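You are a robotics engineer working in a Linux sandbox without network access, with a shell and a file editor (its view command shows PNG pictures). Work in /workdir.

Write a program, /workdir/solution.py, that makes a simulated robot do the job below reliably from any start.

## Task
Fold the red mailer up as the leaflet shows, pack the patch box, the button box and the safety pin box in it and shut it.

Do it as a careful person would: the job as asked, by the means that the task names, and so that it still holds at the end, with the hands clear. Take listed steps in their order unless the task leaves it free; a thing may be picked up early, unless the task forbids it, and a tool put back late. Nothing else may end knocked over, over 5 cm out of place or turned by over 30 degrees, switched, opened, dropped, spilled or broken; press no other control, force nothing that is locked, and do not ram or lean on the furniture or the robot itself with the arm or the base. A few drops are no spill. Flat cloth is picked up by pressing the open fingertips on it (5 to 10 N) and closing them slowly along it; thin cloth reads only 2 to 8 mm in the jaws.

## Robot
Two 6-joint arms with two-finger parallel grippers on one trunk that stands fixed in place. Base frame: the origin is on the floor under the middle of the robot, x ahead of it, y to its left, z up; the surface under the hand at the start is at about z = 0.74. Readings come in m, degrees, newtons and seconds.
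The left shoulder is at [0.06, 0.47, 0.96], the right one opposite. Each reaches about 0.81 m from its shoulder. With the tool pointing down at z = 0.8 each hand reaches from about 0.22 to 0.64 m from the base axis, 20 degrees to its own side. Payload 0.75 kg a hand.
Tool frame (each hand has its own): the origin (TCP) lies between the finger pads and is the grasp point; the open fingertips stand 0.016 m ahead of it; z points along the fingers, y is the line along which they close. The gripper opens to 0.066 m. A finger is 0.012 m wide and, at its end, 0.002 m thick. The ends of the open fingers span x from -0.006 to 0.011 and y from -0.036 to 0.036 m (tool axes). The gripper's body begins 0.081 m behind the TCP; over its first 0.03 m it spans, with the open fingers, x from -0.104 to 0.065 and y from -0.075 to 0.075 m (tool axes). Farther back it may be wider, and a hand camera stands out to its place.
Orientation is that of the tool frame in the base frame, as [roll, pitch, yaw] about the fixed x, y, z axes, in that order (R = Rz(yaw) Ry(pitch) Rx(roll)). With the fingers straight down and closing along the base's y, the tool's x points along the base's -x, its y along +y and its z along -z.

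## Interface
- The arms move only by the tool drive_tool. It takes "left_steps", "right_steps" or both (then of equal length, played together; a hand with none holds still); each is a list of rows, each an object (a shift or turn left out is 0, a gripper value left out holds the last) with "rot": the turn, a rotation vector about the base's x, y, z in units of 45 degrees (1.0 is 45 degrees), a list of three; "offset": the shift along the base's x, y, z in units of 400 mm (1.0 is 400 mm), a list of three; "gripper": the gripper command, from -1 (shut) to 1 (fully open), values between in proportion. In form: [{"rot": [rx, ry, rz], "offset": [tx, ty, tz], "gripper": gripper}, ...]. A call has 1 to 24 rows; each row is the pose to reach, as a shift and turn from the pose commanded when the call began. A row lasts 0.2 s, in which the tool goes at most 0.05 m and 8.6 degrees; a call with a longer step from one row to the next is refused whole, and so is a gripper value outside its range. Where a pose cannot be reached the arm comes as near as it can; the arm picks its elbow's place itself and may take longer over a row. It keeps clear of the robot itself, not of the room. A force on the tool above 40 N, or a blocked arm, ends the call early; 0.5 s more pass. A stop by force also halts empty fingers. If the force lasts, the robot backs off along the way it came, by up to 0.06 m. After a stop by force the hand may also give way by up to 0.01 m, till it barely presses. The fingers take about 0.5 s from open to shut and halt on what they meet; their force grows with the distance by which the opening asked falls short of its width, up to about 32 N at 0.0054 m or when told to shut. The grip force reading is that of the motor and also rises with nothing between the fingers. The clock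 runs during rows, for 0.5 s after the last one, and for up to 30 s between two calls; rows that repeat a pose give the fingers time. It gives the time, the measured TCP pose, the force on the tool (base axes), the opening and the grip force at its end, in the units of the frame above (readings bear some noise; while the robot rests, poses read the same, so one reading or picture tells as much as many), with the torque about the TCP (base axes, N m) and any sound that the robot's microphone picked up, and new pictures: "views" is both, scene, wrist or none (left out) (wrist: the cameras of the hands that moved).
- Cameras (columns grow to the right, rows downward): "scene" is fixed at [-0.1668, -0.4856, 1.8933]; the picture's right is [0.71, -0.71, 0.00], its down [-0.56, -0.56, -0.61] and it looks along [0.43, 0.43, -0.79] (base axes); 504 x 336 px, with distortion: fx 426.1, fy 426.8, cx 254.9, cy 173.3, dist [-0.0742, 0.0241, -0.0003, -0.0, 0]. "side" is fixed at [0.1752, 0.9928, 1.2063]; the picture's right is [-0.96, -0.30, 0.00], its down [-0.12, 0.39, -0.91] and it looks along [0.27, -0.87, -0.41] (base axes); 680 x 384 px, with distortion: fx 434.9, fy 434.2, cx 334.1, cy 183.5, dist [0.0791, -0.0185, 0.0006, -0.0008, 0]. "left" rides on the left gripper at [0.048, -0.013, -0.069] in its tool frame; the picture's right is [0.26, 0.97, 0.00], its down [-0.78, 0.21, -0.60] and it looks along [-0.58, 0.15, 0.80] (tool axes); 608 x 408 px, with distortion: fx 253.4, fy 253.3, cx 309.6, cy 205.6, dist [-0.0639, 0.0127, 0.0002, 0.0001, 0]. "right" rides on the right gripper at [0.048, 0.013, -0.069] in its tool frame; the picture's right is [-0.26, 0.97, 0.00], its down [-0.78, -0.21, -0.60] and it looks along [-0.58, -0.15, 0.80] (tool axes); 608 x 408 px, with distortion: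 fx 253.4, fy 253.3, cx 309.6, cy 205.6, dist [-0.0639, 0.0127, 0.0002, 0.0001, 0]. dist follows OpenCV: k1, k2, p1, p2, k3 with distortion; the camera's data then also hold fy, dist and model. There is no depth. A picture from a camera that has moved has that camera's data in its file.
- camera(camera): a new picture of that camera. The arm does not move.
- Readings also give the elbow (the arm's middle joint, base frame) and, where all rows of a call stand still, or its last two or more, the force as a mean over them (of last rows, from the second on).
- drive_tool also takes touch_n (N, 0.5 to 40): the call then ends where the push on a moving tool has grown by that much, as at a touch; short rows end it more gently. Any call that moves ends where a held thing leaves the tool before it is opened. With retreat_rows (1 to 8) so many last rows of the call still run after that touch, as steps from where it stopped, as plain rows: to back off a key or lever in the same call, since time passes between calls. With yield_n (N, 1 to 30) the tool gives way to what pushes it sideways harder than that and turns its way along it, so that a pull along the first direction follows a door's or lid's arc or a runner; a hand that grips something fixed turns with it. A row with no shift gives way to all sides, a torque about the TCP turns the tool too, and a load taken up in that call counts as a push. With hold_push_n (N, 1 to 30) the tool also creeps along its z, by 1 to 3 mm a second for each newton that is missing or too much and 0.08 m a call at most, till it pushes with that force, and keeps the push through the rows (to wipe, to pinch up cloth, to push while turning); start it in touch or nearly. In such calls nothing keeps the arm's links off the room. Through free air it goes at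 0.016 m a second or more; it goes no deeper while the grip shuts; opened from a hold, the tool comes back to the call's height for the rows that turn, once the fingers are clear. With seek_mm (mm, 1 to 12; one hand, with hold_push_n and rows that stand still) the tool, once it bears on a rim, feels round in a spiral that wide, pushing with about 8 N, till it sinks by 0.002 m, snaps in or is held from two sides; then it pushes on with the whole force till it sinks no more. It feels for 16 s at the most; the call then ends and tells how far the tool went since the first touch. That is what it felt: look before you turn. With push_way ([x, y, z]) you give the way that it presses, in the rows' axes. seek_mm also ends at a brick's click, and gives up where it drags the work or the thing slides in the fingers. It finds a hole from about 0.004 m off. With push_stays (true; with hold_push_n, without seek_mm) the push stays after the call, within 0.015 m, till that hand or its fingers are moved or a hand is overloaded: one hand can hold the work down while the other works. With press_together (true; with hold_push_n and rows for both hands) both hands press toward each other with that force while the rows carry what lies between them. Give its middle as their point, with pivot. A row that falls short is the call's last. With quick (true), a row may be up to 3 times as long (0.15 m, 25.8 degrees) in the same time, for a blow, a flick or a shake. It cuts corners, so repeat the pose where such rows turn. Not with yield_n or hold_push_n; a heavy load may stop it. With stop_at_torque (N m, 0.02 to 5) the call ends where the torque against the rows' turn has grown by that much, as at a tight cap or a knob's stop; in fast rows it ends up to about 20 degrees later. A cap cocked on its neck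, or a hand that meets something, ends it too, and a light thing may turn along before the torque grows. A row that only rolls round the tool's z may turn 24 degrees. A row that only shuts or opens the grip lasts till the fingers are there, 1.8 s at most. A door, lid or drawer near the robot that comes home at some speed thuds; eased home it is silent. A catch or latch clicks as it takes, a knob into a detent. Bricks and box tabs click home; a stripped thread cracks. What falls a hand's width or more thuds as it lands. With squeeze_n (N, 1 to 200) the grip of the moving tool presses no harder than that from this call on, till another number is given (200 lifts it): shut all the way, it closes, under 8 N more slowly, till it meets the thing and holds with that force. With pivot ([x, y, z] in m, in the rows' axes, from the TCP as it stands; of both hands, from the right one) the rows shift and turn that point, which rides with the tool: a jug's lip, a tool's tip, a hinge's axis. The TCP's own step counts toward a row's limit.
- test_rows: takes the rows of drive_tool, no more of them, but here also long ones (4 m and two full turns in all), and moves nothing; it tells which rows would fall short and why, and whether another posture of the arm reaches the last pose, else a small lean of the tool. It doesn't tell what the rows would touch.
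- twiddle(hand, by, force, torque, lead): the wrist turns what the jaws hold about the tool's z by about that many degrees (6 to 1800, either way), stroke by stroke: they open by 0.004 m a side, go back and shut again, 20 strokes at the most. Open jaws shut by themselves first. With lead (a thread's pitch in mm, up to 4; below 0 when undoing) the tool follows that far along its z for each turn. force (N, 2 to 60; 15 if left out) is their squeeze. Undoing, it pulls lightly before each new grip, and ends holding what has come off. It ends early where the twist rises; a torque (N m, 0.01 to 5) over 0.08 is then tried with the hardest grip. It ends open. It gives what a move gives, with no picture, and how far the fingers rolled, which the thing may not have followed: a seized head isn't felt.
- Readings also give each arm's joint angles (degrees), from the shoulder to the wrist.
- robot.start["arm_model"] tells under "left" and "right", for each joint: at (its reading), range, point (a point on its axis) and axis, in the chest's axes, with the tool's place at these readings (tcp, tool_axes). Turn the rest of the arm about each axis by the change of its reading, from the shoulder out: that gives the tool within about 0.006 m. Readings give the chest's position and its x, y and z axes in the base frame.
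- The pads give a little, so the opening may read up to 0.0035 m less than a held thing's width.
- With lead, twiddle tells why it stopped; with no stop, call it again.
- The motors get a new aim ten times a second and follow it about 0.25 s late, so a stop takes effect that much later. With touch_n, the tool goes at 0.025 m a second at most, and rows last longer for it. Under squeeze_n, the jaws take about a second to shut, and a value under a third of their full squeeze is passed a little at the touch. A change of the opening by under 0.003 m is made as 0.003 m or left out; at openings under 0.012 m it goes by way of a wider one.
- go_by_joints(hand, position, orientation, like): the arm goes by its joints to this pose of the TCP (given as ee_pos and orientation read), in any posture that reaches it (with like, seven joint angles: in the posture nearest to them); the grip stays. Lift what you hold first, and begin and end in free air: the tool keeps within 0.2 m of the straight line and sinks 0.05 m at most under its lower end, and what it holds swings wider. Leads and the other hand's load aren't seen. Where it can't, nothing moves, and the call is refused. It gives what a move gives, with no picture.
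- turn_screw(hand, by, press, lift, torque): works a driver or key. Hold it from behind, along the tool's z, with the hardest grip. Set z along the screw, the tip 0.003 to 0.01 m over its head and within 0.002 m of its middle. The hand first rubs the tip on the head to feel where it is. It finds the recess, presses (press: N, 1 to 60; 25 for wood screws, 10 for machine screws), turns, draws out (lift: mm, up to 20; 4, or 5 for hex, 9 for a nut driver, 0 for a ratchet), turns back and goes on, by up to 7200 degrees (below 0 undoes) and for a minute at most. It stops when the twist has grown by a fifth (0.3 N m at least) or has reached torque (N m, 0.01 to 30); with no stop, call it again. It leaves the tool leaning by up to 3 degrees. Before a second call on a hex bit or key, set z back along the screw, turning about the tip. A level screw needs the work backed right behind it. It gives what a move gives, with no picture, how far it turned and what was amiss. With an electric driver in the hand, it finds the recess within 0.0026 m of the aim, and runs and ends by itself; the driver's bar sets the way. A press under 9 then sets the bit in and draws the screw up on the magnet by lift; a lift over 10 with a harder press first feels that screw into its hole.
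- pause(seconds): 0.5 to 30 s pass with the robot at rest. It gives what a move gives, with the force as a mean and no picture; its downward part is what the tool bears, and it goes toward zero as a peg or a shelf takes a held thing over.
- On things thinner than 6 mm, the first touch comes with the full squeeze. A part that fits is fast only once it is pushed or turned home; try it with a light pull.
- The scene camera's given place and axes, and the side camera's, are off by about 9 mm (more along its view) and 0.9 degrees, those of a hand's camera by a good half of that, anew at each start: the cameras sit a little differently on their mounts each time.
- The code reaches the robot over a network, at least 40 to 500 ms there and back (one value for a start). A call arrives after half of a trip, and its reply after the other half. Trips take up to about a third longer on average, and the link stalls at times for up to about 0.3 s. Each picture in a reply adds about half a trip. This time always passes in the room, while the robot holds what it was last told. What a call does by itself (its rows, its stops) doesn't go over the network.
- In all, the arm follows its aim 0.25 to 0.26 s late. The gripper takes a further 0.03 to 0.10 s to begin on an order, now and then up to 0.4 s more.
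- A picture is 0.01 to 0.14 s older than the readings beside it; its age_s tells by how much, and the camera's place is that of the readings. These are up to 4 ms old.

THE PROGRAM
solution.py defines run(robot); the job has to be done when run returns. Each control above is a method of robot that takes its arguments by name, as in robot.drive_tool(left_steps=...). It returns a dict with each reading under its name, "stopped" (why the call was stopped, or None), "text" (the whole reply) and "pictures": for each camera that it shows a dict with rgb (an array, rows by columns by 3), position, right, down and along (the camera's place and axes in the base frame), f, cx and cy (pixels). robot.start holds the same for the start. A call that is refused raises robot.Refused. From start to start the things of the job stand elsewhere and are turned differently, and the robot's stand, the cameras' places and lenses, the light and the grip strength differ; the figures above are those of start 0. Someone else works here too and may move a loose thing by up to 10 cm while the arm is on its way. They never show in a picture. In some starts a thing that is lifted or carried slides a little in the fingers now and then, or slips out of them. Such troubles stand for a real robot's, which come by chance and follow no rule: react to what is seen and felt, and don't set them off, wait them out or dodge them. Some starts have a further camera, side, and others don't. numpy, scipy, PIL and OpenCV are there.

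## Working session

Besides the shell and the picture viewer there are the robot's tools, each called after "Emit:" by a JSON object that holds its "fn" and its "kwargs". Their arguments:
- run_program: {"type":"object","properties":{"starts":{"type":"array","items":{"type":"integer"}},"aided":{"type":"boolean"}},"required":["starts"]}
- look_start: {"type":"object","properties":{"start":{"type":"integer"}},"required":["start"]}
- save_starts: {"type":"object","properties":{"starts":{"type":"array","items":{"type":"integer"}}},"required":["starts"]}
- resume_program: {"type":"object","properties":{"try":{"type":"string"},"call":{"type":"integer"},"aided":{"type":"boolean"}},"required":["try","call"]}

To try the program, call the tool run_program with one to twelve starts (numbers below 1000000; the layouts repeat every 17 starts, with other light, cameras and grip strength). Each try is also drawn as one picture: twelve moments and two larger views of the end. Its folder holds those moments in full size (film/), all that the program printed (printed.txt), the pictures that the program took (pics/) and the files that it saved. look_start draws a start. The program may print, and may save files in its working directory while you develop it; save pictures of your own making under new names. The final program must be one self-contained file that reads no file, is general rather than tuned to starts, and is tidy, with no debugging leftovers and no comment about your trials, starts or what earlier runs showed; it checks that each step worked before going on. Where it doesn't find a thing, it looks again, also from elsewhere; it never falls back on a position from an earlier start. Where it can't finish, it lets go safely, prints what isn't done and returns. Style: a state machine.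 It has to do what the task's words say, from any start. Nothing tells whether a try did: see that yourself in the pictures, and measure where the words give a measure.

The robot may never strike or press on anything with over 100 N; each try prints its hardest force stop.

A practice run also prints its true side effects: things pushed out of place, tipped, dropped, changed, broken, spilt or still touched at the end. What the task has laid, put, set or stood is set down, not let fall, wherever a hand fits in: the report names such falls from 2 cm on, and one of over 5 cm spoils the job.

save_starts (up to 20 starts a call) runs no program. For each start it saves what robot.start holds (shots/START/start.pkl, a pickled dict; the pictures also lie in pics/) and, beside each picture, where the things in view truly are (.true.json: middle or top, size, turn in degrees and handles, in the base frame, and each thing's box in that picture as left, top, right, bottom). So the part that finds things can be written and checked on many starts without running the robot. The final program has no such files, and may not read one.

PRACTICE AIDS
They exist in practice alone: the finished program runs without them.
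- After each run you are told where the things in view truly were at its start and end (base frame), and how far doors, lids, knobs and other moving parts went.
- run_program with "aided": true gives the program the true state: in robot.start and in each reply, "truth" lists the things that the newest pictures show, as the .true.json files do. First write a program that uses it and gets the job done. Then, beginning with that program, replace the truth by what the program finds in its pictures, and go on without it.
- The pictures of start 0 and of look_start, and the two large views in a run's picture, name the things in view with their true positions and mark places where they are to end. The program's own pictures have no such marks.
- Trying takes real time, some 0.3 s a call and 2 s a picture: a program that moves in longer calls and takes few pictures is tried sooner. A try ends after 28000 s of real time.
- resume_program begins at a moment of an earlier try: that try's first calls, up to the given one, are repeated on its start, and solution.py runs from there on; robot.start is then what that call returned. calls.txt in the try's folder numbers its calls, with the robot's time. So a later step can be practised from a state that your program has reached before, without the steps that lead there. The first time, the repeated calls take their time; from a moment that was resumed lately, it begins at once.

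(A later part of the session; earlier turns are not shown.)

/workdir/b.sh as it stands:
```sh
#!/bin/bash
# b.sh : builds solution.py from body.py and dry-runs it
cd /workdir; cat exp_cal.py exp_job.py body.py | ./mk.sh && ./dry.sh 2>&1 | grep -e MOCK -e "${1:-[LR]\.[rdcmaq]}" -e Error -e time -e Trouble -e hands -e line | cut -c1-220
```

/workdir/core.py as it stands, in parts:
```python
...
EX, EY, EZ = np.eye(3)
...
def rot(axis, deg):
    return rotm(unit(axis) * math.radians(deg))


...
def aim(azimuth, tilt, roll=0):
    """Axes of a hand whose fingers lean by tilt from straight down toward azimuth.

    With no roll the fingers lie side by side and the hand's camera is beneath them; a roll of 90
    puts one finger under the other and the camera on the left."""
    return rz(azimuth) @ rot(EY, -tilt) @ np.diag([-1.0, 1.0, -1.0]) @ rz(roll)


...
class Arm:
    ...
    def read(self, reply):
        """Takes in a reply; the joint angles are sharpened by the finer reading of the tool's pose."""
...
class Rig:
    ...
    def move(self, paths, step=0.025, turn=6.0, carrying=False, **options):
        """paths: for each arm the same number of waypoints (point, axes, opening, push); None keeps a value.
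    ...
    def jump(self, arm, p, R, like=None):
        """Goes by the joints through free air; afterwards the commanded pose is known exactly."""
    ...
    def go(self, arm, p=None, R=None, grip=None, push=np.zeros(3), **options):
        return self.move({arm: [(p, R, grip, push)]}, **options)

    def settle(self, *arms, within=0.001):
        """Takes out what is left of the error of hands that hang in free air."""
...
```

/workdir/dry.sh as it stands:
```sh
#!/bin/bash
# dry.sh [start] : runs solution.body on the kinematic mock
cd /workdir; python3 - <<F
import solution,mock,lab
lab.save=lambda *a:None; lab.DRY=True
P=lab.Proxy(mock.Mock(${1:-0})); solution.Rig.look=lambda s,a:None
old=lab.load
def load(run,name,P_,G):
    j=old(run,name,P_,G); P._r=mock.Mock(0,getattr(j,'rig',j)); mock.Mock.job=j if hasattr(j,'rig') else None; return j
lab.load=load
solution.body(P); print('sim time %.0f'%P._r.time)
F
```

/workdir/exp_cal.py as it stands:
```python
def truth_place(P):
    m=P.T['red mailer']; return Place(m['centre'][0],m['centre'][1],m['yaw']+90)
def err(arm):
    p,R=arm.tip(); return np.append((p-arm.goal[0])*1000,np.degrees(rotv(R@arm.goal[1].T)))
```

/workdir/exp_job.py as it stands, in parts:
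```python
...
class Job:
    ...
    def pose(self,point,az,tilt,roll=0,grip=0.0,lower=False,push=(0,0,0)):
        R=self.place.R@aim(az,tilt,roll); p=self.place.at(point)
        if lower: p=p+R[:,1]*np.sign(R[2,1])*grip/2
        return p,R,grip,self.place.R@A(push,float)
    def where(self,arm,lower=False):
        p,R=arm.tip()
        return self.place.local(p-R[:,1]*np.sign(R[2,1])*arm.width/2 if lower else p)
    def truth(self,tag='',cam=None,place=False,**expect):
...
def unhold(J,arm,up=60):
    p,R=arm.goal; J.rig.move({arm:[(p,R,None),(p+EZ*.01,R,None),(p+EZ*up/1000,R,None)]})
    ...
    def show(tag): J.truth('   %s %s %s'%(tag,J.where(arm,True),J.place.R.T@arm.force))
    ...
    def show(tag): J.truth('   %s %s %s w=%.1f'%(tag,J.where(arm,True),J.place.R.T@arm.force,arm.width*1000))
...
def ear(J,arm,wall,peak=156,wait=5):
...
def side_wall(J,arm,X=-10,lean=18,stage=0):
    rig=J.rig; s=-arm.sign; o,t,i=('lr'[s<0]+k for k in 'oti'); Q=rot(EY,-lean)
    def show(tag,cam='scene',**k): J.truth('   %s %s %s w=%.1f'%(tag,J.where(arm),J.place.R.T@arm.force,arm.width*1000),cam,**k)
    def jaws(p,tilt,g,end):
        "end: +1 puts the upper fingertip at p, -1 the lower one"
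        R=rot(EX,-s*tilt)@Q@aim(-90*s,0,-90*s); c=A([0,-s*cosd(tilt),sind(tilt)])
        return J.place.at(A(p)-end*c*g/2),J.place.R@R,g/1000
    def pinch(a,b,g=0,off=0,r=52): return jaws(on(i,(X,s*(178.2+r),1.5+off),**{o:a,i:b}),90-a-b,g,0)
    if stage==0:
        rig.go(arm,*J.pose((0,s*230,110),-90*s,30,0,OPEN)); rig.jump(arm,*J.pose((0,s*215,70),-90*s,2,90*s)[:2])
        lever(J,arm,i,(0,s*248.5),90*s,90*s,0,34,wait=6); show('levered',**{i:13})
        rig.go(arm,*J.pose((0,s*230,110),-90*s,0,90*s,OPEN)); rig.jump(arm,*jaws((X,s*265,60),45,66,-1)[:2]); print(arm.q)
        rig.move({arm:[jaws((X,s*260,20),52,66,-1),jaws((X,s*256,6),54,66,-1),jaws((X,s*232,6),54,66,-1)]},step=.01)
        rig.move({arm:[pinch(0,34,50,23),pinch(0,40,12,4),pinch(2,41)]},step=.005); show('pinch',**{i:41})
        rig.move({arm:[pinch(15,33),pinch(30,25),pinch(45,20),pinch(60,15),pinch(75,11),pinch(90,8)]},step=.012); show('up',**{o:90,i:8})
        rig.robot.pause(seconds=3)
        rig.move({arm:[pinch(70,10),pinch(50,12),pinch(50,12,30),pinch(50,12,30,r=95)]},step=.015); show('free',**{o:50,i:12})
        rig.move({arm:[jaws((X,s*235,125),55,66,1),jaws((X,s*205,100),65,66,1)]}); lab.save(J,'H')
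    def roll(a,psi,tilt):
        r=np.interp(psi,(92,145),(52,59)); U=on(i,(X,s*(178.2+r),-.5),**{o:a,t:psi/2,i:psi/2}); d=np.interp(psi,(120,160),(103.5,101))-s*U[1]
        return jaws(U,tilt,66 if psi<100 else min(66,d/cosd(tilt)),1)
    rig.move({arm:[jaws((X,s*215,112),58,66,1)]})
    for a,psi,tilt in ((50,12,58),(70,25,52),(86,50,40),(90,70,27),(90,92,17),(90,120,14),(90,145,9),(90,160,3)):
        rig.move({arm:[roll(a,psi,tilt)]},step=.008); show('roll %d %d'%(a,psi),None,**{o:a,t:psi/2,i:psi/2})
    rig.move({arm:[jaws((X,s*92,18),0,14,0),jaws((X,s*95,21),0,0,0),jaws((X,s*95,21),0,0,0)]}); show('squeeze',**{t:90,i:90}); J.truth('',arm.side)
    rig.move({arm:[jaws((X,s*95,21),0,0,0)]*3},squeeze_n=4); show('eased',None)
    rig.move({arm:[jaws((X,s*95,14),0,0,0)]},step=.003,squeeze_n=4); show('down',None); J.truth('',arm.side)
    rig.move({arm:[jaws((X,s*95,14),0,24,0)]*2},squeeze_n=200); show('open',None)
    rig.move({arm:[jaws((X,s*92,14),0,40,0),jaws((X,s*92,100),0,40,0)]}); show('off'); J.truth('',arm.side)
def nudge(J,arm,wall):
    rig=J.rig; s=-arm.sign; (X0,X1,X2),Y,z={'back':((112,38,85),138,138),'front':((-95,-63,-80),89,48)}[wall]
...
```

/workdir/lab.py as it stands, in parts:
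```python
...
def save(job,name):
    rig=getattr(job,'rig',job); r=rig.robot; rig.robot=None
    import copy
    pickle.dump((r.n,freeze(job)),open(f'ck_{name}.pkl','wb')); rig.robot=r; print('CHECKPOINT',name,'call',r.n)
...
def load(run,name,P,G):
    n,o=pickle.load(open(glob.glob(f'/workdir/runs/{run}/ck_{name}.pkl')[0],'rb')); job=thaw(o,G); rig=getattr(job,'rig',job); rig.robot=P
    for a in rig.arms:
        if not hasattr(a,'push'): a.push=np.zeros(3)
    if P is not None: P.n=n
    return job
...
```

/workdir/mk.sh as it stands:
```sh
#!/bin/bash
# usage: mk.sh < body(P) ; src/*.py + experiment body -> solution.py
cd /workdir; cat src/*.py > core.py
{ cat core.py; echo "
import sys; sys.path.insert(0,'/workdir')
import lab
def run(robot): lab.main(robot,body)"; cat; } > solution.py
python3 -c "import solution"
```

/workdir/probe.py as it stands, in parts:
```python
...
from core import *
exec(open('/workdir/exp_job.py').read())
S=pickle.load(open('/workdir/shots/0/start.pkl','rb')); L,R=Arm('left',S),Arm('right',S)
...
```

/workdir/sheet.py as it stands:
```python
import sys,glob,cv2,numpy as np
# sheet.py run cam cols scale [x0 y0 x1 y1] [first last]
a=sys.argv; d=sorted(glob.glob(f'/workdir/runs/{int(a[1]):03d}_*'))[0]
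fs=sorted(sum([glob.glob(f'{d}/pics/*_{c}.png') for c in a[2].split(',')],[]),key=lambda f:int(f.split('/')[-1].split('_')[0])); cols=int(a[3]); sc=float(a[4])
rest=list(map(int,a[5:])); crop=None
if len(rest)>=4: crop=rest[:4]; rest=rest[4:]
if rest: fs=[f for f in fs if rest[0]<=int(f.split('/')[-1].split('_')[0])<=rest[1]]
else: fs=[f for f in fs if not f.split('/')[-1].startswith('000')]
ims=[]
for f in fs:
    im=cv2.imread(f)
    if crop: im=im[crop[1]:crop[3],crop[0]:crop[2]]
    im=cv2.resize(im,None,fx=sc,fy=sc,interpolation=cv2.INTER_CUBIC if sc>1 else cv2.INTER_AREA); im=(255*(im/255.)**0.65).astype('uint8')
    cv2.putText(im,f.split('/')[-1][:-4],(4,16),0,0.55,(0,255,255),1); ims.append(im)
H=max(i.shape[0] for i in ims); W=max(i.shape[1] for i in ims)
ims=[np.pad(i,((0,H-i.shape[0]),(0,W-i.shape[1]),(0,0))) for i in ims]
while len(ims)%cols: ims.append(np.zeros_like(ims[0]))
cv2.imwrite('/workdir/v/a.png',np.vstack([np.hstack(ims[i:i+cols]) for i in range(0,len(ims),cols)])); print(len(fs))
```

Emit:
{"fn": "resume_program", "kwargs": {"try": "037_start0", "call": 286, "aided": true}}

```text
start 0: the program ran to its end; ended at 553 s after 20 calls; force stops 0; side effects: kit box is still touched; kit box right side is still touched; picture: runs/038_start0/film.png
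truly, at the start (base frame, m): red mailer middle [0.361, 0.286, 0.741], turned -74.0 degrees; patch box middle [0.398, -0.048, 0.748], turned -84.0 degrees; red mailer inside top [0.365, 0.287, 0.743], turned -74.0 degrees; button box middle [0.298, -0.054, 0.748], turned -105.0 degrees; safety pin box middle [0.476, -0.035, 0.748], turned -108.0 degrees; red mailer front wall middle [0.27, 0.26, 0.741], turned to 0.0 degrees (shut 90.0, open 0.0); red mailer right front ear middle [0.304, 0.143, 0.741], turned to -0.0 degrees (shut 90.0, open 0.0); red mailer right outer wall middle [0.398, 0.156, 0.741], turned to -0.0 degrees (shut 90.0, open 0.0); red mailer back wall middle [0.453, 0.312, 0.741], turned to -0.0 degrees (shut 90.0, open 0.0); red mailer right inner wall middle [0.42, 0.08, 0.741], turned to 0.0 degrees (shut 90.0, open 0.0); red mailer right wall top middle [0.409, 0.118, 0.741], turned to 0.0 degrees (shut 90.0, open 0.0); red mailer left front ear middle [0.237, 0.377, 0.741], turned to -0.0 degrees (shut 90.0, open 0.0); red mailer right back ear middle [0.485, 0.195, 0.741], turned to 0.0 degrees (shut 90.0, open 0.0); red mailer left outer wall middle [0.324, 0.416, 0.741], turned to -0.0 degrees (shut 90.0, open 0.0); red mailer left back ear middle [0.418, 0.428, 0.741], turned to 0.0 degrees (shut 90.0, open 0.0); red mailer left wall top middle [0.313, 0.454, 0.741], turned to 0.0 degrees (shut 90.0, open 0.0)
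truly, at the end (base frame, m): red mailer middle [0.374, 0.008, 0.741], turned -88.0 degrees; patch box middle [0.508, -0.232, 0.748], turned 180.0 degrees; red mailer inside top [0.378, 0.009, 0.743], turned -88.0 degrees; button box middle [0.51, -0.157, 0.748], turned -180.0 degrees; safety pin box middle [0.509, -0.307, 0.748], turned -180.0 degrees; red mailer left wall top middle [0.371, 0.104, 0.815], turned to 77.3 degrees (shut 90.0, open 0.0); red mailer right front ear middle [0.312, -0.115, 0.776], turned to -11.2 degrees (shut 90.0, open 0.0); red mailer right outer wall middle [0.379, -0.127, 0.741], turned to -0.0 degrees (shut 90.0, open 0.0); red mailer left front ear middle [0.336, 0.102, 0.778], turned to 89.5 degrees (shut 90.0, open 0.0); red mailer left inner wall middle [0.371, 0.1, 0.78], turned to 102.0 degrees (shut 90.0, open 0.0); red mailer left outer wall middle [0.37, 0.107, 0.778], turned to 89.7 degrees (shut 90.0, open 0.0); red mailer front wall middle [0.313, 0.006, 0.778], turned to 87.0 degrees (shut 90.0, open 0.0); red mailer right back ear middle [0.446, -0.11, 0.776], turned to -11.8 degrees (shut 90.0, open 0.0); red mailer right wall top middle [0.38, -0.166, 0.741], turned to 0.0 degrees (shut 90.0, open 0.0); red mailer left lid wing middle [0.456, 0.126, 0.868], turned to -0.5 degrees (shut 90.0, open 0.0); red mailer back wall middle [0.437, 0.011, 0.778], turned to 83.8 degrees (shut 90.0, open 0.0)
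truly, parts that move: red mailer front wall turns from 90 (shut) to 0 (open) degrees: 0 at the start, 0 to 92.3 on the way, 87 at the end; red mailer right front ear turns from 90 (shut) to 0 (open) degrees: -0 at the start, -11.2 to -0 on the way, -11.2 at the end; red mailer right outer wall turns from 90 (shut) to 0 (open) degrees: -0 at the start, -0 to 0.2 on the way, -0 at the end; red mailer back wall turns from 90 (shut) to 0 (open) degrees: -0 at the start, -0 to 83.9 on the way, 83.8 at the end; red mailer right inner wall turns from 90 (shut) to 0 (open) degrees: 0 at the start, 0 to 0.1 on the way, 0.1 at the end; red mailer right wall top turns from 90 (shut) to 0 (open) degrees: 0 at the start, 0 to 0 on the way, 0 at the end; red mailer left front ear turns from 90 (shut) to 0 (open) degrees: -0 at the start, -0 to 90.1 on the way, 89.5 at the end; red mailer right back ear turns from 90 (shut) to 0 (open) degrees: 0 at the start, -11.8 to 0 on the way, -11.8 at the end
```

```bash
cd /workdir; cat runs/038_start0/out.txt | sed 's/rfe=-11 rbe=-12//'
```

```text
[287]  at [-3.  1.  1.] yaw +1 tilt 0 front=87 back=83 lfe=90 lo=47 lt=-1.2  li=12
[289]    roll 50 12 [-24.7 192.8  79.9] [-1.8  1.3  1.7] w=65.8 at [-0. -0.  1.] yaw +0 tilt 0 front=87 back=83 lfe=90 lbe=88 lo=50  li=14
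[290]    roll 70 25 [-25.3 142.8 102.4] [-0.2  1.5 -2.6] w=65.8 at [-0. -0.  1.] yaw +0 tilt 0 front=87 back=83 lfe=90 lbe=88 lo=74 lt=1.8  li=17
[291]    roll 86 50 [-24.6  91.4  96. ] [-1.8  3.5  1.4] w=65.6 at [-0. -0.  1.] yaw +0 tilt 0 front=87 lfe=90 lbe=90 lo=90 lt=12  li=31
[292]    roll 90 70 [-23.6  76.7  85.3] [-1.9  3.8  2.2] w=65.6 at [-0. -0.  1.] yaw +0 tilt 0 front=87 back=83 lfe=90 lbe=90 lo=90 lt=29  li=41
[293]    roll 90 92 [-23.3  72.9  72.4] [-1.   3.5  2.4] w=65.8 at [-0. -0.  1.] yaw +0 tilt 0 front=87 back=83 lfe=90 lbe=90 lo=90 lt=45  li=43
[294]    roll 90 120 [-23.5  70.9  47.4] [-2.3  3.3  1.3] w=62.7 at [-0. -0.  1.] yaw +0 tilt 0 front=87 back=83 lfe=90 lbe=90 lo=90 lt=71  li=43
[295]    roll 90 145 [-24.4  77.8  28.7] [-2.2  3.1  2.9] w=45.5 at [-0. -0.  1.] yaw +0 tilt 0 front=87 back=84 lfe=90 lbe=90 lo=90 lt=83  li=58
[296]    roll 90 160 [-23.6  84.5  23.8] [-1.2  4.   2.9] w=30.4 at [-0. -0.  1.] yaw +0 tilt 0 front=87 back=84 lfe=90 lbe=90 lo=90 lt=88  li=70
[298]    squeeze [-23.5  95.   25.3] [ 3.  -4.7 -5.7] w=8.1 at [-0. -1.  1.] yaw +0 tilt 0 front=87 back=84 lfe=90 lbe=90 lo=90 lt=70  li=110
[299]  at [-0. -1.  1.] yaw +0 tilt 0 front=87 back=84 lfe=90 lo=90 lt=70  li=110
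[300]    eased [-24.   95.   25.4] [ 2.8 -3.6 -6.2] w=9.0 at [-0. -1.  2.] yaw +0 tilt 0 front=87 back=84 lfe=90 lo=90 lt=70  li=110
[301]    down [-23.4  95.   19.2] [0.3 0.1 5.9] w=9.5 at [-0. -1.  1.] yaw +0 tilt 0 front=87 back=84 lfe=90 lo=90 lt=78  li=103
[302]  at [-0. -1.  1.] yaw +0 tilt 0 front=87 back=84 lfe=90 lo=90 lt=78  li=103
[303]    open [-23.8  94.3  18.7] [ 1.4 -1.6 -0.6] w=24.2 at [-0. -1.  1.] yaw +0 tilt 0 front=87 back=84 lfe=90 lo=90 lt=77  li=102
[305]    off [-25.1  91.7  99.8] [ 0.4  0.3 -1.6] w=40.3 at [-0. -1.  1.] yaw +0 tilt 0 front=87 back=84 lfe=90 lo=90 lt=77  li=102
[306]  at [-0. -1.  1.] yaw +0 tilt 0 front=87 back=84 lfe=90 lo=90 lt=77  li=102
CHECKPOINT I call 306
real time 51 s
```

```bash
cd /workdir
cat > body.py <<'E'
def body(P):
    J=lab.load('038_start0','I',P,globals()); rig=J.rig; L,R=rig.arms; J.truth('',place=True,lid=0)
    def at(z,N=0): return (*J.pose((-25,91,z),-90,0,-90,0,push=(0,0,-N))[:1],J.place.R@rot(EY,-7)@aim(-90,0,-90),0,-EZ*N)
    rig.move({L:[at(100),at(84)]}); rig.settle(L)
    for N in (0,5,10,18,26):
        rig.move({L:[at(75,N)]},step=.004); J.truth('%d %s %s'%(N,J.where(L),L.force))
    J.truth('','left'); rig.move({L:[at(76),at(100)]},step=.006); J.truth('','left'); lab.save(J,'I')
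    print(P.log[-4]['r']['text'][-400:])
E
./b.sh '.' | sed 's/R.f+:ro=0 R.f-:base=0//' | grep -v 'drive *$' | grep '~\|MOCK\|rror'
```

```text
      ~ drive L.f+:lt=0 L.f+:li=0 L.f-:lt=1 L.f-:li=0 
      ~ drive L.f+:lfe=0 L.f+:lo=0 L.f+:lt=0 L.f+:li=0 L.f-:lfe=0 L.f-:lt=0 L.f-:li=0 
      ~ drive L.f+:lfe=0 L.f+:lo=0 L.f+:lt=0 L.f+:li=0 L.f-:lfe=0 L.f-:lo=1 L.f-:lt=0 L.f-:li=0 
      ~ drive L.f+:lfe=1 L.f+:lo=0 L.f+:lt=0 L.f-:lfe=0 L.f-:lo=0 L.f-:lt=0 L.f-:li=0 
      ~ drive L.f-:lfe=0 L.f-:lo=0 L.f-:lt=0 L.f-:li=0  hands=24
      ~ drive L.f+:lo=0 L.f+:lt=0 L.f+:li=0 L.f-:lfe=0 L.f-:lo=0 L.f-:lt=0 L.f-:li=0 
```

Emit:
{"fn": "resume_program", "kwargs": {"try": "038_start0", "call": 306, "aided": true}}

```text
start 0: the program ran to its end; ended at 570 s after 12 calls; force stops 0; side effects: kit box is still touched; kit box right side is still touched; picture: runs/039_start0/film.png
truly, at the start (base frame, m): red mailer middle [0.361, 0.286, 0.741], turned -74.0 degrees; patch box middle [0.398, -0.048, 0.748], turned -84.0 degrees; red mailer inside top [0.365, 0.287, 0.743], turned -74.0 degrees; button box middle [0.298, -0.054, 0.748], turned -105.0 degrees; safety pin box middle [0.476, -0.035, 0.748], turned -108.0 degrees; red mailer front wall middle [0.27, 0.26, 0.741], turned to 0.0 degrees (shut 90.0, open 0.0); red mailer right front ear middle [0.304, 0.143, 0.741], turned to -0.0 degrees (shut 90.0, open 0.0); red mailer right outer wall middle [0.398, 0.156, 0.741], turned to -0.0 degrees (shut 90.0, open 0.0); red mailer back wall middle [0.453, 0.312, 0.741], turned to -0.0 degrees (shut 90.0, open 0.0); red mailer right inner wall middle [0.42, 0.08, 0.741], turned to 0.0 degrees (shut 90.0, open 0.0); red mailer right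 wall top middle [0.409, 0.118, 0.741], turned to 0.0 degrees (shut 90.0, open 0.0); red mailer left front ear middle [0.237, 0.377, 0.741], turned to -0.0 degrees (shut 90.0, open 0.0); red mailer right back ear middle [0.485, 0.195, 0.741], turned to 0.0 degrees (shut 90.0, open 0.0); red mailer left outer wall middle [0.324, 0.416, 0.741], turned to -0.0 degrees (shut 90.0, open 0.0); red mailer left back ear middle [0.418, 0.428, 0.741], turned to 0.0 degrees (shut 90.0, open 0.0); red mailer left wall top middle [0.313, 0.454, 0.741], turned to 0.0 degrees (shut 90.0, open 0.0)
truly, at the end (base frame, m): red mailer middle [0.374, 0.009, 0.741], turned -88.0 degrees; patch box middle [0.508, -0.232, 0.748], turned 180.0 degrees; red mailer inside top [0.378, 0.009, 0.743], turned -88.0 degrees; button box middle [0.51, -0.157, 0.748], turned -180.0 degrees; safety pin box middle [0.509, -0.307, 0.748], turned -180.0 degrees; red mailer left wall top middle [0.37, 0.104, 0.815], turned to 82.7 degrees (shut 90.0, open 0.0); red mailer right front ear middle [0.313, -0.115, 0.776], turned to -11.2 degrees (shut 90.0, open 0.0); red mailer right outer wall middle [0.379, -0.126, 0.741], turned to -0.0 degrees (shut 90.0, open 0.0); red mailer left front ear middle [0.336, 0.102, 0.778], turned to 89.5 degrees (shut 90.0, open 0.0); red mailer left inner wall middle [0.37, 0.1, 0.779], turned to 96.7 degrees (shut 90.0, open 0.0); red mailer left outer wall middle [0.37, 0.107, 0.778], turned to 89.6 degrees (shut 90.0, open 0.0); red mailer front wall middle [0.313, 0.006, 0.778], turned to 87.5 degrees (shut 90.0, open 0.0); red mailer right back ear middle [0.444, -0.11, 0.776], turned to -11.8 degrees (shut 90.0, open 0.0); red mailer right wall top middle [0.38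, -0.166, 0.741], turned to 0.0 degrees (shut 90.0, open 0.0); red mailer left lid wing middle [0.448, 0.126, 0.87], turned to -0.5 degrees (shut 90.0, open 0.0); red mailer back wall middle [0.434, 0.011, 0.778], turned to 87.3 degrees (shut 90.0, open 0.0)
truly, parts that move: red mailer front wall turns from 90 (shut) to 0 (open) degrees: 0 at the start, 0 to 87.5 on the way, 87.5 at the end; red mailer right front ear turns from 90 (shut) to 0 (open) degrees: -0 at the start, -11.2 to -0 on the way, -11.2 at the end; red mailer right outer wall turns from 90 (shut) to 0 (open) degrees: -0 at the start, -0 to -0 on the way, -0 at the end; red mailer back wall turns from 90 (shut) to 0 (open) degrees: -0 at the start, -0 to 87.3 on the way, 87.3 at the end; red mailer right inner wall turns from 90 (shut) to 0 (open) degrees: 0 at the start, 0 to 0.1 on the way, 0.1 at the end; red mailer right wall top turns from 90 (shut) to 0 (open) degrees: 0 at the start, 0 to 0 on the way, 0 at the end; red mailer left front ear turns from 90 (shut) to 0 (open) degrees: -0 at the start, -0 to 90.1 on the way, 89.5 at the end; red mailer right back ear turns from 90 (shut) to 0 (open) degrees: 0 at the start, -11.8 to 0 on the way, -11.8 at the end
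```

```bash
cd /workdir; cat runs/039_start0/out.txt | sed 's/rfe=-11 rbe=-12//'; python3 sheet.py 39 left 2 1.4
```

```text
[306]  at [-0. -1.  1.] yaw +0 tilt 0 front=87 lfe=90 lbe=90 lo=90 lt=77  li=102
[311] 0 [-25.4  90.3  75.6] [ 0.3 -0.3  1.6] at [-0. -0.  1.] yaw -0 tilt 0 front=87 back=84 lfe=90 lbe=90 lo=90 lt=77  li=102
[312] 5 [-26.1  90.1  72.5] [-1.5 -0.7  4.5] at [-0. -0.  1.] yaw -0 tilt 0 front=87 back=84 lfe=90 lbe=90 lo=90 lt=78  li=102
[313] 10 [-26.2  90.2  72.3] [ 2.8 -2.7  6.2] at [-0. -0.  1.] yaw -0 tilt 0 front=87 back=84 lfe=90 lbe=90 lo=90 lt=80  li=99
   [314] heard: click, click
[314] 18 [-26.2  90.3  72. ] [ 3.8 -5.9 13. ] at [-0. -0.  1.] yaw -0 tilt 0 front=87 back=86 lfe=90 lbe=90 lo=90 lt=80  li=99
[315] 26 [-26.3  90.6  71.9] [ 8.3 -9.9 18.7] at [-0. -0.  1.] yaw -0 tilt 0 front=87 back=86 lfe=90 lbe=90 lo=90 lt=82  li=97
[316]  at [-0. -0.  1.] yaw -0 tilt 0 front=87 back=86 lfe=90 lbe=90 lo=90 lt=82  li=97
[318]  at [0. 1. 1.] yaw -0 tilt 0 front=88 lfe=90 lbe=90 lo=90 lt=83  li=97
CHECKPOINT I call 318
t_contact_force: [0.7, 1.2, 20.0]
right_wrist_torque: [-0.19, 0.02, -0.03]
right_width: 0.0656
right_grip_force: 0.0
right_joint angles: [54.7, 44.9, 0.0, 80.2, -2.9, 55.0, -127.8]
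right_elbow: [0.2069, -0.2631, 1.13]
left joints allow a turn about the tool's z of: [230.0, -110.0]
chest position: [-0.0004, -0.0003, 0.96]
chest axes: [[1.0, 0.0, 0.0002], [0.0, 1.0, 0.0002], [-0.0002, -0.0002, 1.0]]
real time 32 s
3
```

View /workdir/v/a.png

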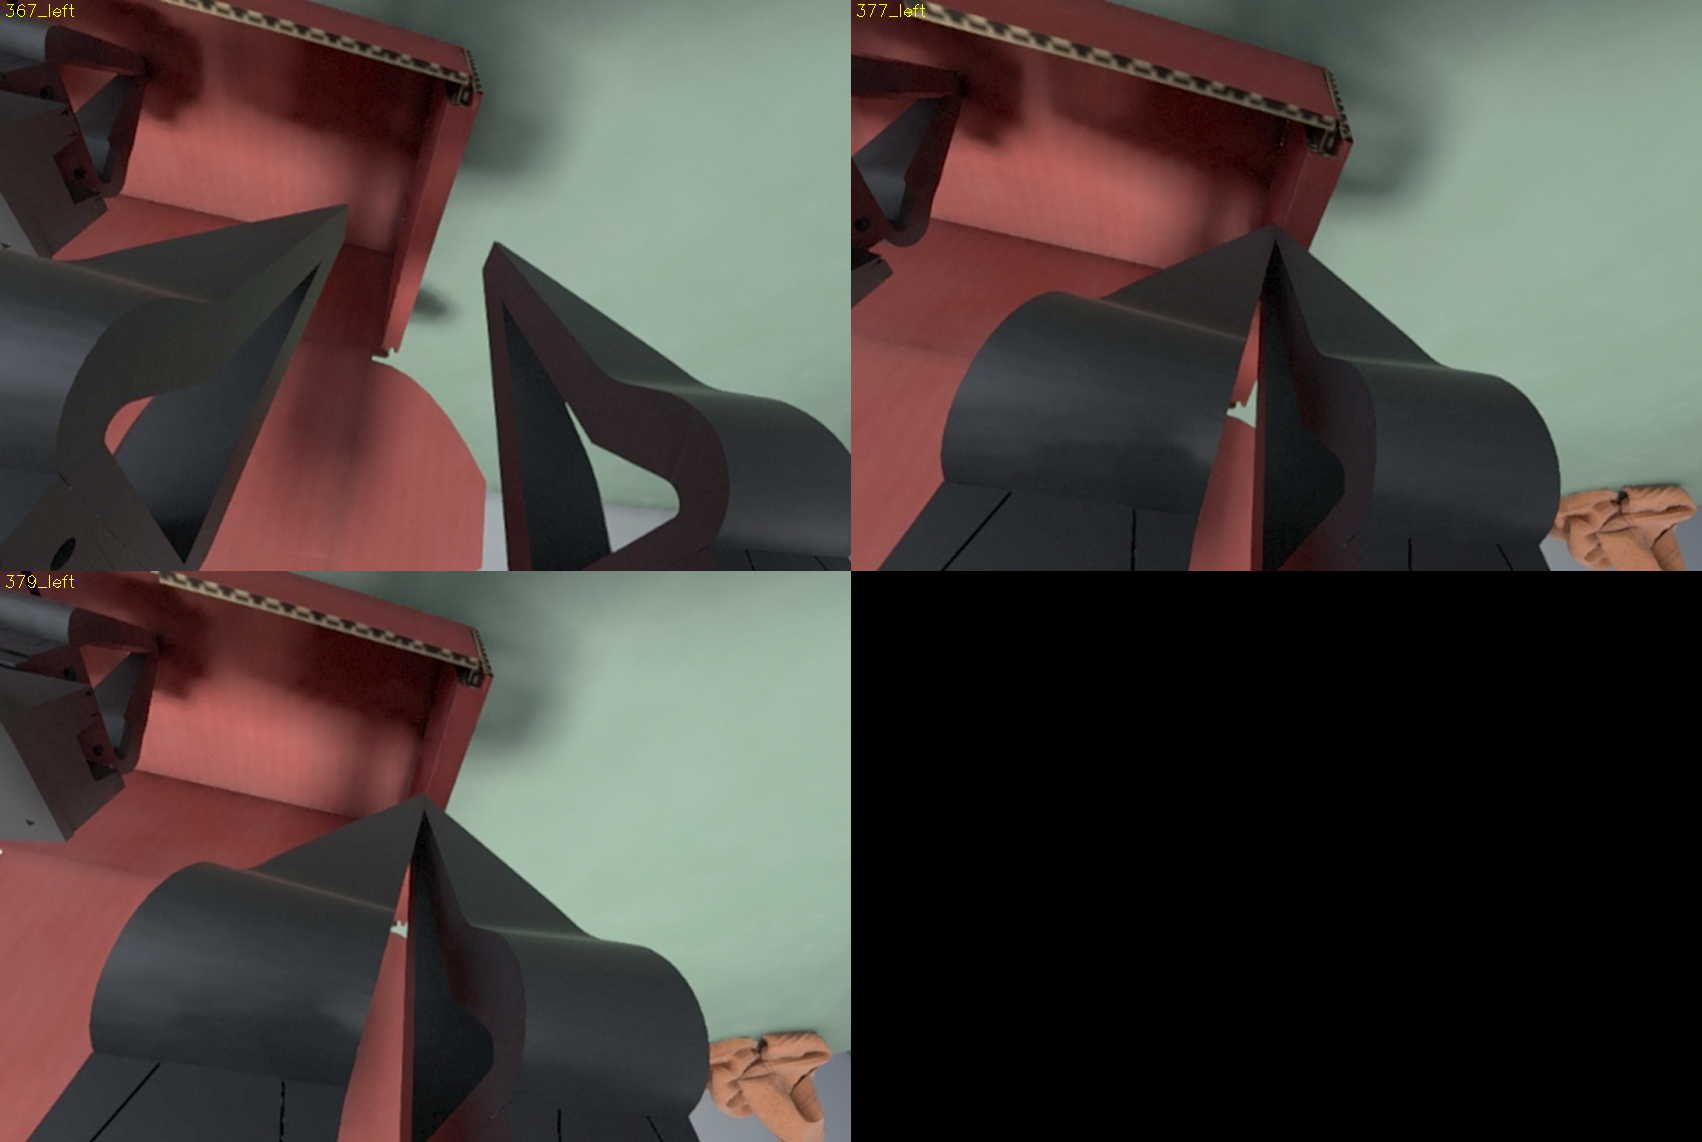

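```bash
cd /workdir
cat >> exp_job.py <<'E'
def pinch_wall(J,arm,X=-25,z=50,force=12):
    rig=J.rig; s=-arm.sign
    def at(z,g,N=0): return J.pose((X,s*95,z),0,0,180,g,push=(0,0,-N))
    rig.go(arm,*at(130,.04)); rig.go(arm,*at(z,.04)); rig.move({arm:[at(z,0),at(z,0),at(z,0,force)]}); print('hold',J.where(arm),arm.force,arm.width)
def home(J,arm,X=-25):
    rig=J.rig; s=-arm.sign
    def at(z,N=0): return J.pose((X,s*93,z),0,0,-90*s,0,push=(0,0,-N))
    rig.move({arm:[at(110),at(84)]}); rig.move({arm:[at(76),at(75,22)]},step=.004); J.truth('   home %s %s'%(J.where(arm),arm.force)); rig.move({arm:[at(76),at(110)]},step=.01); J.truth('','scene')
E
python3 - <<'E'
s=open('/workdir/exp_job.py').read()
s=s.replace("""show('off'); J.truth('',arm.side)\n""","""show('off'); home(J,arm)\n""")
s=s.replace("rig.move({arm:[jaws((X,s*235,125),55,66,1),jaws((X,s*205,100),65,66,1)]}); lab.save(J,'H')","rig.move({arm:[jaws((X,s*235,125),55,66,1)]}); lab.save(J,'H')")
open('/workdir/exp_job.py','w').write(s)
E
cat > body.py <<'E'
def body(P):
    J=lab.load('039_start0','I',P,globals()); rig=J.rig; L,R=rig.arms; J.truth('',place=True,lid=0)
    rig.go(L,*J.pose((-25,110,170),-90,0,-90,.04)); pinch_wall(J,L); unhold(J,R,140); J.truth('','scene',place=True)
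    rig.go(R,*J.pose((-40,-170,170),0,0,180)); rig.jump(R,*J.pose((-80,-190,90),95,56)[:2]); print(R.q)
    ear(J,R,'front'); ear(J,R,'back'); lab.save(J,'K')
    side_wall(J,R,X=-25,lean=7); lab.save(J,'L')
E
./b.sh '.' | sed 's/L.f[+-]:l[oit]=[01]//g' | grep -v 'drive *$' | grep '~\|MOCK\|rror\|^\['
```

```text
      ~ drive L.d405:tuck=3 R.f+:ro=0 R.f-:base=0
      ~ drive R.f+:ro=0 R.f-:base=0
      ~ drive R.f+:ro=0 R.f-:base=0 hands=24
      ~ drive L.f+:lfe=0    L.f-:lfe=1  R.f+:ro=0 R.f-:base=0 hands=20
      ~ drive L.f+:lfe=0     R.f+:ro=0 R.f-:base=0 hands=17
      ~ drive L.f+:lfe=0    
[  23.7   19.   134.8   83.7   52.8 -149. ]
      ~ drive L.f+:lfe=0     R.cam-table=7 R.q7=168
      ~ drive L.f+:lfe=0     R.f-:rfe=0 R.cam-table=8 R.cam:ri=5 R.q7=168
      ~ drive L.f+:lfe=0     R.f+:front=0 R.f+:rfe=0 R.f-:rfe=0 R.cam-table=9 R.cam:ro=6 R.cam:rt=6 R.cam:ri=6
      ~ drive L.f+:lfe=0     R.f+:front=0 R.f+:rfe=0 R.cam-table=9 R.cam:ro=6 R.cam:rt=6 R.cam:ri=6
      ~ drive L.f+:lfe=0     R.d405:rw=7 R.cam-table=7
      ~ drive L.f+:lfe=0     R.f+:rbe=0 R.f-:rbe=1 R.d405:rw=8 R.cam-table=8 R.cam:ri=5
      ~ drive L.f+:lfe=0     R.f+:rbe=0 R.f-:rbe=0 R.f-:rw=0 R.rail:rw=4 R.cam-table=9 R.cam:ro=6 R.cam:rt=6 R.cam:ri=6
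      ~ drive L.f+:lfe=0     R.f-:rbe=0 R.f-:rw=0 R.rail:rw=4 R.cam-table=9 R.cam:ro=6 R.cam:rt=6 R.cam:ri=6
      ~ drive L.f+:lfe=0    
      ~ drive L.f+:lfe=0     R.f-:ri=0
      ~ drive L.f+:lfe=0     R.f+:ri=0 R.f-:ri=0
      ~ drive L.f+:lfe=0     R.f+:ri=0 R.f-:rt=0 R.f-:ri=0 R.rail:rfe=0 R.rail:rbe=0
      ~ drive L.f+:lfe=0     R.f-:rt=0 R.f-:ri=0 R.rail:rfe=0 R.rail:rbe=0
      ~ drive L.f+:lfe=0    
[ 17.3  16.1 132.9  76.9  41.9 -52.3]
      ~ drive L.f+:lfe=0     R.f-:ri=1
      ~ drive L.f+:lfe=0     R.f-:ri=0
      ~ drive L.f+:lfe=0    
      ~ drive L.f+:lfe=0     R.f+:ri=0 R.f-:ri=0
      ~ drive L.f+:lfe=0    
      ~ drive L.f+:lfe=0     R.f+:ri=0
      ~ drive L.f+:lfe=0     R.f+:ri=0 R.f-:rt=0 R.f-:ri=0
      ~ drive L.f+:lfe=0     R.f+:ri=0 R.f-:ro=0
      ~ drive L.f+:lfe=0     R.f+:ri=0 R.d405:lid=5 R.d405:tuck=7 R.d405:rw=3
      ~ drive L.f+:lfe=0     R.f+:ri=0 R.d405:lid=3 R.d405:tuck=7 R.d405:rw=1
      ~ drive L.f+:lfe=0     R.f+:ri=0 R.d405:lid=1 R.d405:rw=0
      ~ drive L.f+:lfe=0     R.f+:ri=0 R.f-:ro=1 R.d405:lid=1 R.d405:rw=0
      ~ drive L.f+:lfe=0     R.f+:rfe=0 R.f+:rt=1 R.f+:ri=0 R.f-:rfe=0 R.f-:ro=0 R.d405:lid=1 R.d405:rw=0
      ~ drive L.f+:lfe=0     R.f+:rfe=0 R.f+:ri=0 R.f-:rfe=0 R.f-:ro=0 R.d405:lid=0 R.d405:rw=0
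      ~ drive L.f+:lfe=0     R.d405:lid=0 R.d405:rw=0
      ~ drive L.f+:lfe=0     R.d405:lid=0 R.d405:tuck=5 R.d405:rw=0
      ~ drive L.f+:lfe=0     R.d405:tuck=8
      ~ drive L.f+:lfe=0     R.f+:rfe=0 R.f+:ro=0 R.f+:rt=0 R.f+:ri=0 R.f-:rfe=0 R.f-:ro=0 R.f-:rt=0 R.f-:ri=0
```

```bash
cd /workdir; sed -i 's/lid=0)/lid=-13)/' body.py; ./b.sh '.' | sed 's/L.f[+-]:l[a-z]*=[01]//g' | grep ':lid\|:rw\|tuck\|MOCK\|rror'
```

```text
      ~ drive      R.d405:rw=4 R.cam-table=7
      ~ drive      R.f+:rbe=0 R.f-:rbe=1 R.d405:rw=7 R.cam-table=8 R.cam:ri=5
      ~ drive      R.f+:rbe=0 R.f-:rbe=0 R.f-:rw=0 R.rail:rw=4 R.cam-table=9 R.cam:ro=6 R.cam:rt=6 R.cam:ri=6
      ~ drive      R.f-:rbe=0 R.f-:rw=0 R.rail:rw=4 R.cam-table=9 R.cam:ro=6 R.cam:rt=6 R.cam:ri=6
```

Emit:
{"fn": "resume_program", "kwargs": {"try": "039_start0", "call": 318, "aided": true}}

```text
start 0: the program ran to its end; ended at 722 s after 72 calls; force stops 0; side effects: kit box left side is still touched; kit box left inner is still touched; picture: runs/040_start0/film.png
truly, at the start (base frame, m): red mailer middle [0.361, 0.286, 0.741], turned -74.0 degrees; patch box middle [0.398, -0.048, 0.748], turned -84.0 degrees; red mailer inside top [0.365, 0.287, 0.743], turned -74.0 degrees; button box middle [0.298, -0.054, 0.748], turned -105.0 degrees; safety pin box middle [0.476, -0.035, 0.748], turned -108.0 degrees; red mailer front wall middle [0.27, 0.26, 0.741], turned to 0.0 degrees (shut 90.0, open 0.0); red mailer right front ear middle [0.304, 0.143, 0.741], turned to -0.0 degrees (shut 90.0, open 0.0); red mailer right outer wall middle [0.398, 0.156, 0.741], turned to -0.0 degrees (shut 90.0, open 0.0); red mailer back wall middle [0.453, 0.312, 0.741], turned to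 -0.0 degrees (shut 90.0, open 0.0); red mailer right inner wall middle [0.42, 0.08, 0.741], turned to 0.0 degrees (shut 90.0, open 0.0); red mailer right wall top middle [0.409, 0.118, 0.741], turned to 0.0 degrees (shut 90.0, open 0.0); red mailer left front ear middle [0.237, 0.377, 0.741], turned to -0.0 degrees (shut 90.0, open 0.0); red mailer right back ear middle [0.485, 0.195, 0.741], turned to 0.0 degrees (shut 90.0, open 0.0); red mailer left outer wall middle [0.324, 0.416, 0.741], turned to -0.0 degrees (shut 90.0, open 0.0); red mailer left back ear middle [0.418, 0.428, 0.741], turned to 0.0 degrees (shut 90.0, open 0.0); red mailer left wall top middle [0.313, 0.454, 0.741], turned to 0.0 degrees (shut 90.0, open 0.0)
truly, at the end (base frame, m): red mailer middle [0.374, 0.01, 0.741], turned -88.0 degrees; patch box middle [0.508, -0.232, 0.748], turned 180.0 degrees; red mailer inside top [0.378, 0.01, 0.743], turned -88.0 degrees; button box middle [0.51, -0.156, 0.748], turned 180.0 degrees; safety pin box middle [0.509, -0.307, 0.748], turned -180.0 degrees; red mailer left front ear middle [0.337, 0.103, 0.777], turned to 89.6 degrees (shut 90.0, open 0.0); red mailer left wall top middle [0.37, 0.104, 0.815], turned to 84.7 degrees (shut 90.0, open 0.0); red mailer left inner wall middle [0.37, 0.101, 0.779], turned to 95.6 degrees (shut 90.0, open 0.0); red mailer left outer wall middle [0.37, 0.108, 0.778], turned to 90.0 degrees (shut 90.0, open 0.0); red mailer right wall top middle [0.378, -0.085, 0.815], turned to 89.7 degrees (shut 90.0, open 0.0); red mailer right front ear middle [0.345, -0.087, 0.777], turned to 89.5 degrees (shut 90.0, open 0.0); red mailer right inner wall middle [0.378, -0.082, 0.779], turned to 89.7 degrees (shut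 90.0, open 0.0); red mailer right outer wall middle [0.378, -0.089, 0.778], turned to 89.6 degrees (shut 90.0, open 0.0); red mailer right lid wing middle [0.452, -0.101, 0.87], turned to 1.2 degrees (shut 90.0, open 0.0); red mailer front wall middle [0.315, 0.007, 0.778], turned to 89.2 degrees (shut 90.0, open 0.0); red mailer left lid wing middle [0.443, 0.127, 0.87], turned to -0.5 degrees (shut 90.0, open 0.0)
truly, parts that move: red mailer front wall turns from 90 (shut) to 0 (open) degrees: 0 at the start, 0 to 89.2 on the way, 89.2 at the end; red mailer right front ear turns from 90 (shut) to 0 (open) degrees: -0 at the start, -11.2 to 153.8 on the way, 89.5 at the end; red mailer right outer wall turns from 90 (shut) to 0 (open) degrees: -0 at the start, -0 to 90.3 on the way, 89.6 at the end; red mailer back wall turns from 90 (shut) to 0 (open) degrees: -0 at the start, -0 to 88.8 on the way, 88.8 at the end; red mailer right inner wall turns from 90 (shut) to 0 (open) degrees: 0 at the start, 0 to 107.8 on the way, 89.7 at the end; red mailer right wall top turns from 90 (shut) to 0 (open) degrees: 0 at the start, -1.1 to 98.7 on the way, 89.7 at the end; red mailer left front ear turns from 90 (shut) to 0 (open) degrees: -0 at the start, -0 to 89.8 on the way, 89.6 at the end; red mailer right back ear turns from 90 (shut) to 0 (open) degrees: 0 at the start, -11.8 to 152.3 on the way, 89.6 at the end
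```

```bash
cd /workdir; cat runs/040_start0/out.txt | sed 's/lfe=90//;s/lbe=90//;s/lo=90//;s/lt=8.//;s/li=9.//'
```

```text
[318]  at [0. 1. 1.] yaw -0 tilt 0 front=88 back=87    rfe=-11 rbe=-12 
hold [-26.7  95.1  49.8] [ 1.1 -1.4 16. ] 0.0086
[325]  at [0. 0. 2.] yaw -0 tilt 0 front=88 back=88 lid=-13    rfe=-11 tuck=0.7  rw=1.2
[  23.7   19.2  134.6   83.5   52.9 -149.1]
[329]    behind [ -89.7 -133.2   13.4] [-1.4 -2.1  1.1] at [0. 0. 2.] yaw -0 tilt 0 front=88     rfe=-11 
[331]    swept [ -21.3 -101.2   14.9] [-3.  -2.9  2.4] at [0. 0. 2.] yaw -0 tilt 0 front=88    rfe=85 rbe=-12 
[333]    folded [-39.  -65.6  14.9] [-0.7 -2.2  3.4] at [0. 0. 1.] yaw -0 tilt 0 front=88 back=88     rfe=153 rbe=-12 
[336]    free [ -25.  -169.4   54.9] [ 2.   1.7 -2.6] at [0. 0. 1.] yaw -0 tilt 0 front=88     rfe=90 rbe=-12 
[338]    behind [  88.5 -132.    14.9] [-4.8 -2.   4.2] at [0. 0. 1.] yaw -0 tilt 0 front=88    rbe=-12  rw=1.2
[340]    swept [ 22.4 -99.7  16.7] [ 3.1  0.1 -2.4] at [-1.  0.  2.] yaw -0 tilt 0 front=88    rfe=90 rbe=88  rw=1.2
[342]    folded [ 39.2 -64.1  15.2] [-3.1 -3.3  2.3] at [0. 0. 2.] yaw -0 tilt 0 front=88 back=88     rfe=90 rbe=151  rw=1.2
[345]    free [  23.2 -170.    55. ] [ 3.2  1.7 -3. ] at [0. 0. 1.] yaw -0 tilt 0 front=88    rfe=90 rbe=89  rw=1.2
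CHECKPOINT K call 345
[351]    down [  -1.  -250.4   -0. ] [ 3.5  2.2 20.4] w=64.2 at [0. 0. 2.] yaw -0 tilt 0 front=88    rfe=90 rbe=89 
[352]    shut [  -1.3 -247.9    0.3] [-2.  -5.7 18.7] w=60.5 at [0. 0. 2.] yaw -0 tilt 0 front=88    rfe=90 rbe=89 
[353]    lift [  -1.2 -185.3    7.9] [-6.5 -7.5 20.4] w=60.3 at [0. 0. 2.] yaw -0 tilt 0 front=88    rfe=91 rbe=89  ri=34
[356]    free [  -0.9 -175.6   34.7] [-0.8 -0.6 -2.5] w=66.0 at [0. 0. 2.] yaw -0 tilt 0 front=88    rfe=90 rbe=89 rt=-1.1  ri=12
[357]    levered [  -0.8 -207.5   43.3] [-0.8 -0.6 -2.5] w=66.0 at [0. 0. 2.] yaw -0 tilt 0 front=88    rfe=90 rbe=89 rt=-1.1  ri=12
[ 17.5  15.9 132.8  76.8  41.7 -52.1]
[362]    pinch [ -25.3 -213.4   42.4] [-0.2  4.1 -3.2] w=2.0 at [0. 0. 2.] yaw -0 tilt 0 front=88 back=88    rfe=90 ro=6 rt=7  ri=27
[364]    up [-24.9 -94.3 132.5] [-2.9 -5.7 -1. ] w=2.0 at [-0. -1.  3.] yaw -0 tilt 1 front=88    rfe=90 rbe=89 ro=86  ri=12 rw=1.2
[367]    free [ -26.7 -194.8  145.8] [-0.4  0.  -1.7] w=29.9 at [0. 0. 1.] yaw -0 tilt 0 front=88 back=88 lid=-13    rt=-0.9  ri=13 rw=1.2
CHECKPOINT H call 368
[370]    roll 50 12 [ -24.6 -192.8   80.3] [-2.2 -1.8  2. ] w=65.8 at [0. 0. 1.] yaw -0 tilt 0 front=88 back=88    rfe=90 ro=49  ri=15
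[371]    roll 70 25 [ -25.8 -142.4  102.4] [-0.6 -1.3 -2.6] w=65.8 at [0. 0. 2.] yaw -0 tilt 0 front=88    rfe=90 rbe=89 ro=72 rt=2.0  ri=18 rw=1.2
[372]    roll 86 50 [-23.9 -91.8  95.9] [-2.5 -3.4  1.4] w=65.8 at [0. 0. 2.] yaw -0 tilt 0 front=88    rfe=90 rbe=90 ro=90 rt=11  ri=30 rw=1.2
[373]    roll 90 70 [-23.8 -77.   85.3] [-0.7 -4.2  1.5] w=65.8 at [0. 0. 1.] yaw -0 tilt 0 front=88    rfe=90 rbe=90 ro=90 rt=27  ri=41 rw=1.2
[374]    roll 90 92 [-23.6 -73.6  71.9] [-2.6 -4.1  2.9] w=65.8 at [0. 0. 1.] yaw -0 tilt 0 front=88    rfe=90 rbe=90 ro=90 rt=42  ri=46 rw=1.2
[375]    roll 90 120 [-24.1 -72.6  47. ] [-2.3 -3.2  3.6] w=62.9 at [0. 0. 1.] yaw -0 tilt 0 front=88 back=88    rfe=90 rbe=90 ro=90 rt=68  ri=47
[376]    roll 90 145 [-25.1 -77.9  27.2] [-2.6 -3.1  2.2] w=45.5 at [0. 0. 1.] yaw -0 tilt 0 front=88 back=88    rfe=89 rbe=89 ro=89 rt=95  ri=47
[377]    roll 90 160 [-24.5 -83.   22.3] [-1.9 -2.5  1.9] w=31.9 at [0. 0. 1.] yaw -0 tilt 0 front=88 back=88    rfe=90 rbe=90 ro=90 rt=99  ri=58
[379]    squeeze [-24.3 -93.1  25.1] [ 4.3  8.3 -1.6] w=8.1 at [0. 1. 1.] yaw -0 tilt 0 front=88    rfe=90 rbe=90 ro=90 rt=72  ri=108
[380]  at [0. 1. 1.] yaw -0 tilt 0 front=88 back=88    rfe=90 ro=90 rt=72  ri=108
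[381]    eased [-24.5 -93.2  25.1] [ 4.2  8.1 -3.6] w=9.0 at [0. 1. 2.] yaw -0 tilt 0 front=88 back=88    rfe=90 ro=90 rt=72  ri=108
   [382] heard: click, click
[382]    down [-23.2 -93.   19.2] [-0.6  0.5  6.6] w=9.5 at [0. 1. 1.] yaw -0 tilt 0 front=89 back=89    rfe=90 ro=90 rt=80  ri=100
[383]  at [0. 1. 1.] yaw -0 tilt 0 front=89 back=89    rfe=90 ro=90 rt=80  ri=100
[384]    open [-25.  -95.9  13.5] [0.5 0.3 1.5] w=24.2 at [0. 1. 1.] yaw -0 tilt 0 front=89 back=89    rfe=90 ro=90 rt=80  ri=99
[386]    off [-26.1 -91.4  99.7] [-0.8 -1.3 -2.3] w=40.3 at [0. 1. 1.] yaw -0 tilt 0 front=89    rfe=90 ro=90 rt=80  ri=99 rw=1.2
[388]    home [-25.1 -92.9  75.3] [ 2.8  3.8 25.9] at [0. 1. 1.] yaw -0 tilt 0 front=89    rfe=90 ro=90 rt=90  ri=90 rw=1.2
[390]  at [0. 1. 1.] yaw -0 tilt 0 front=89    rfe=90 ro=90 rt=90  ri=90 rw=1.2
CHECKPOINT L call 390
real time 267 s
```

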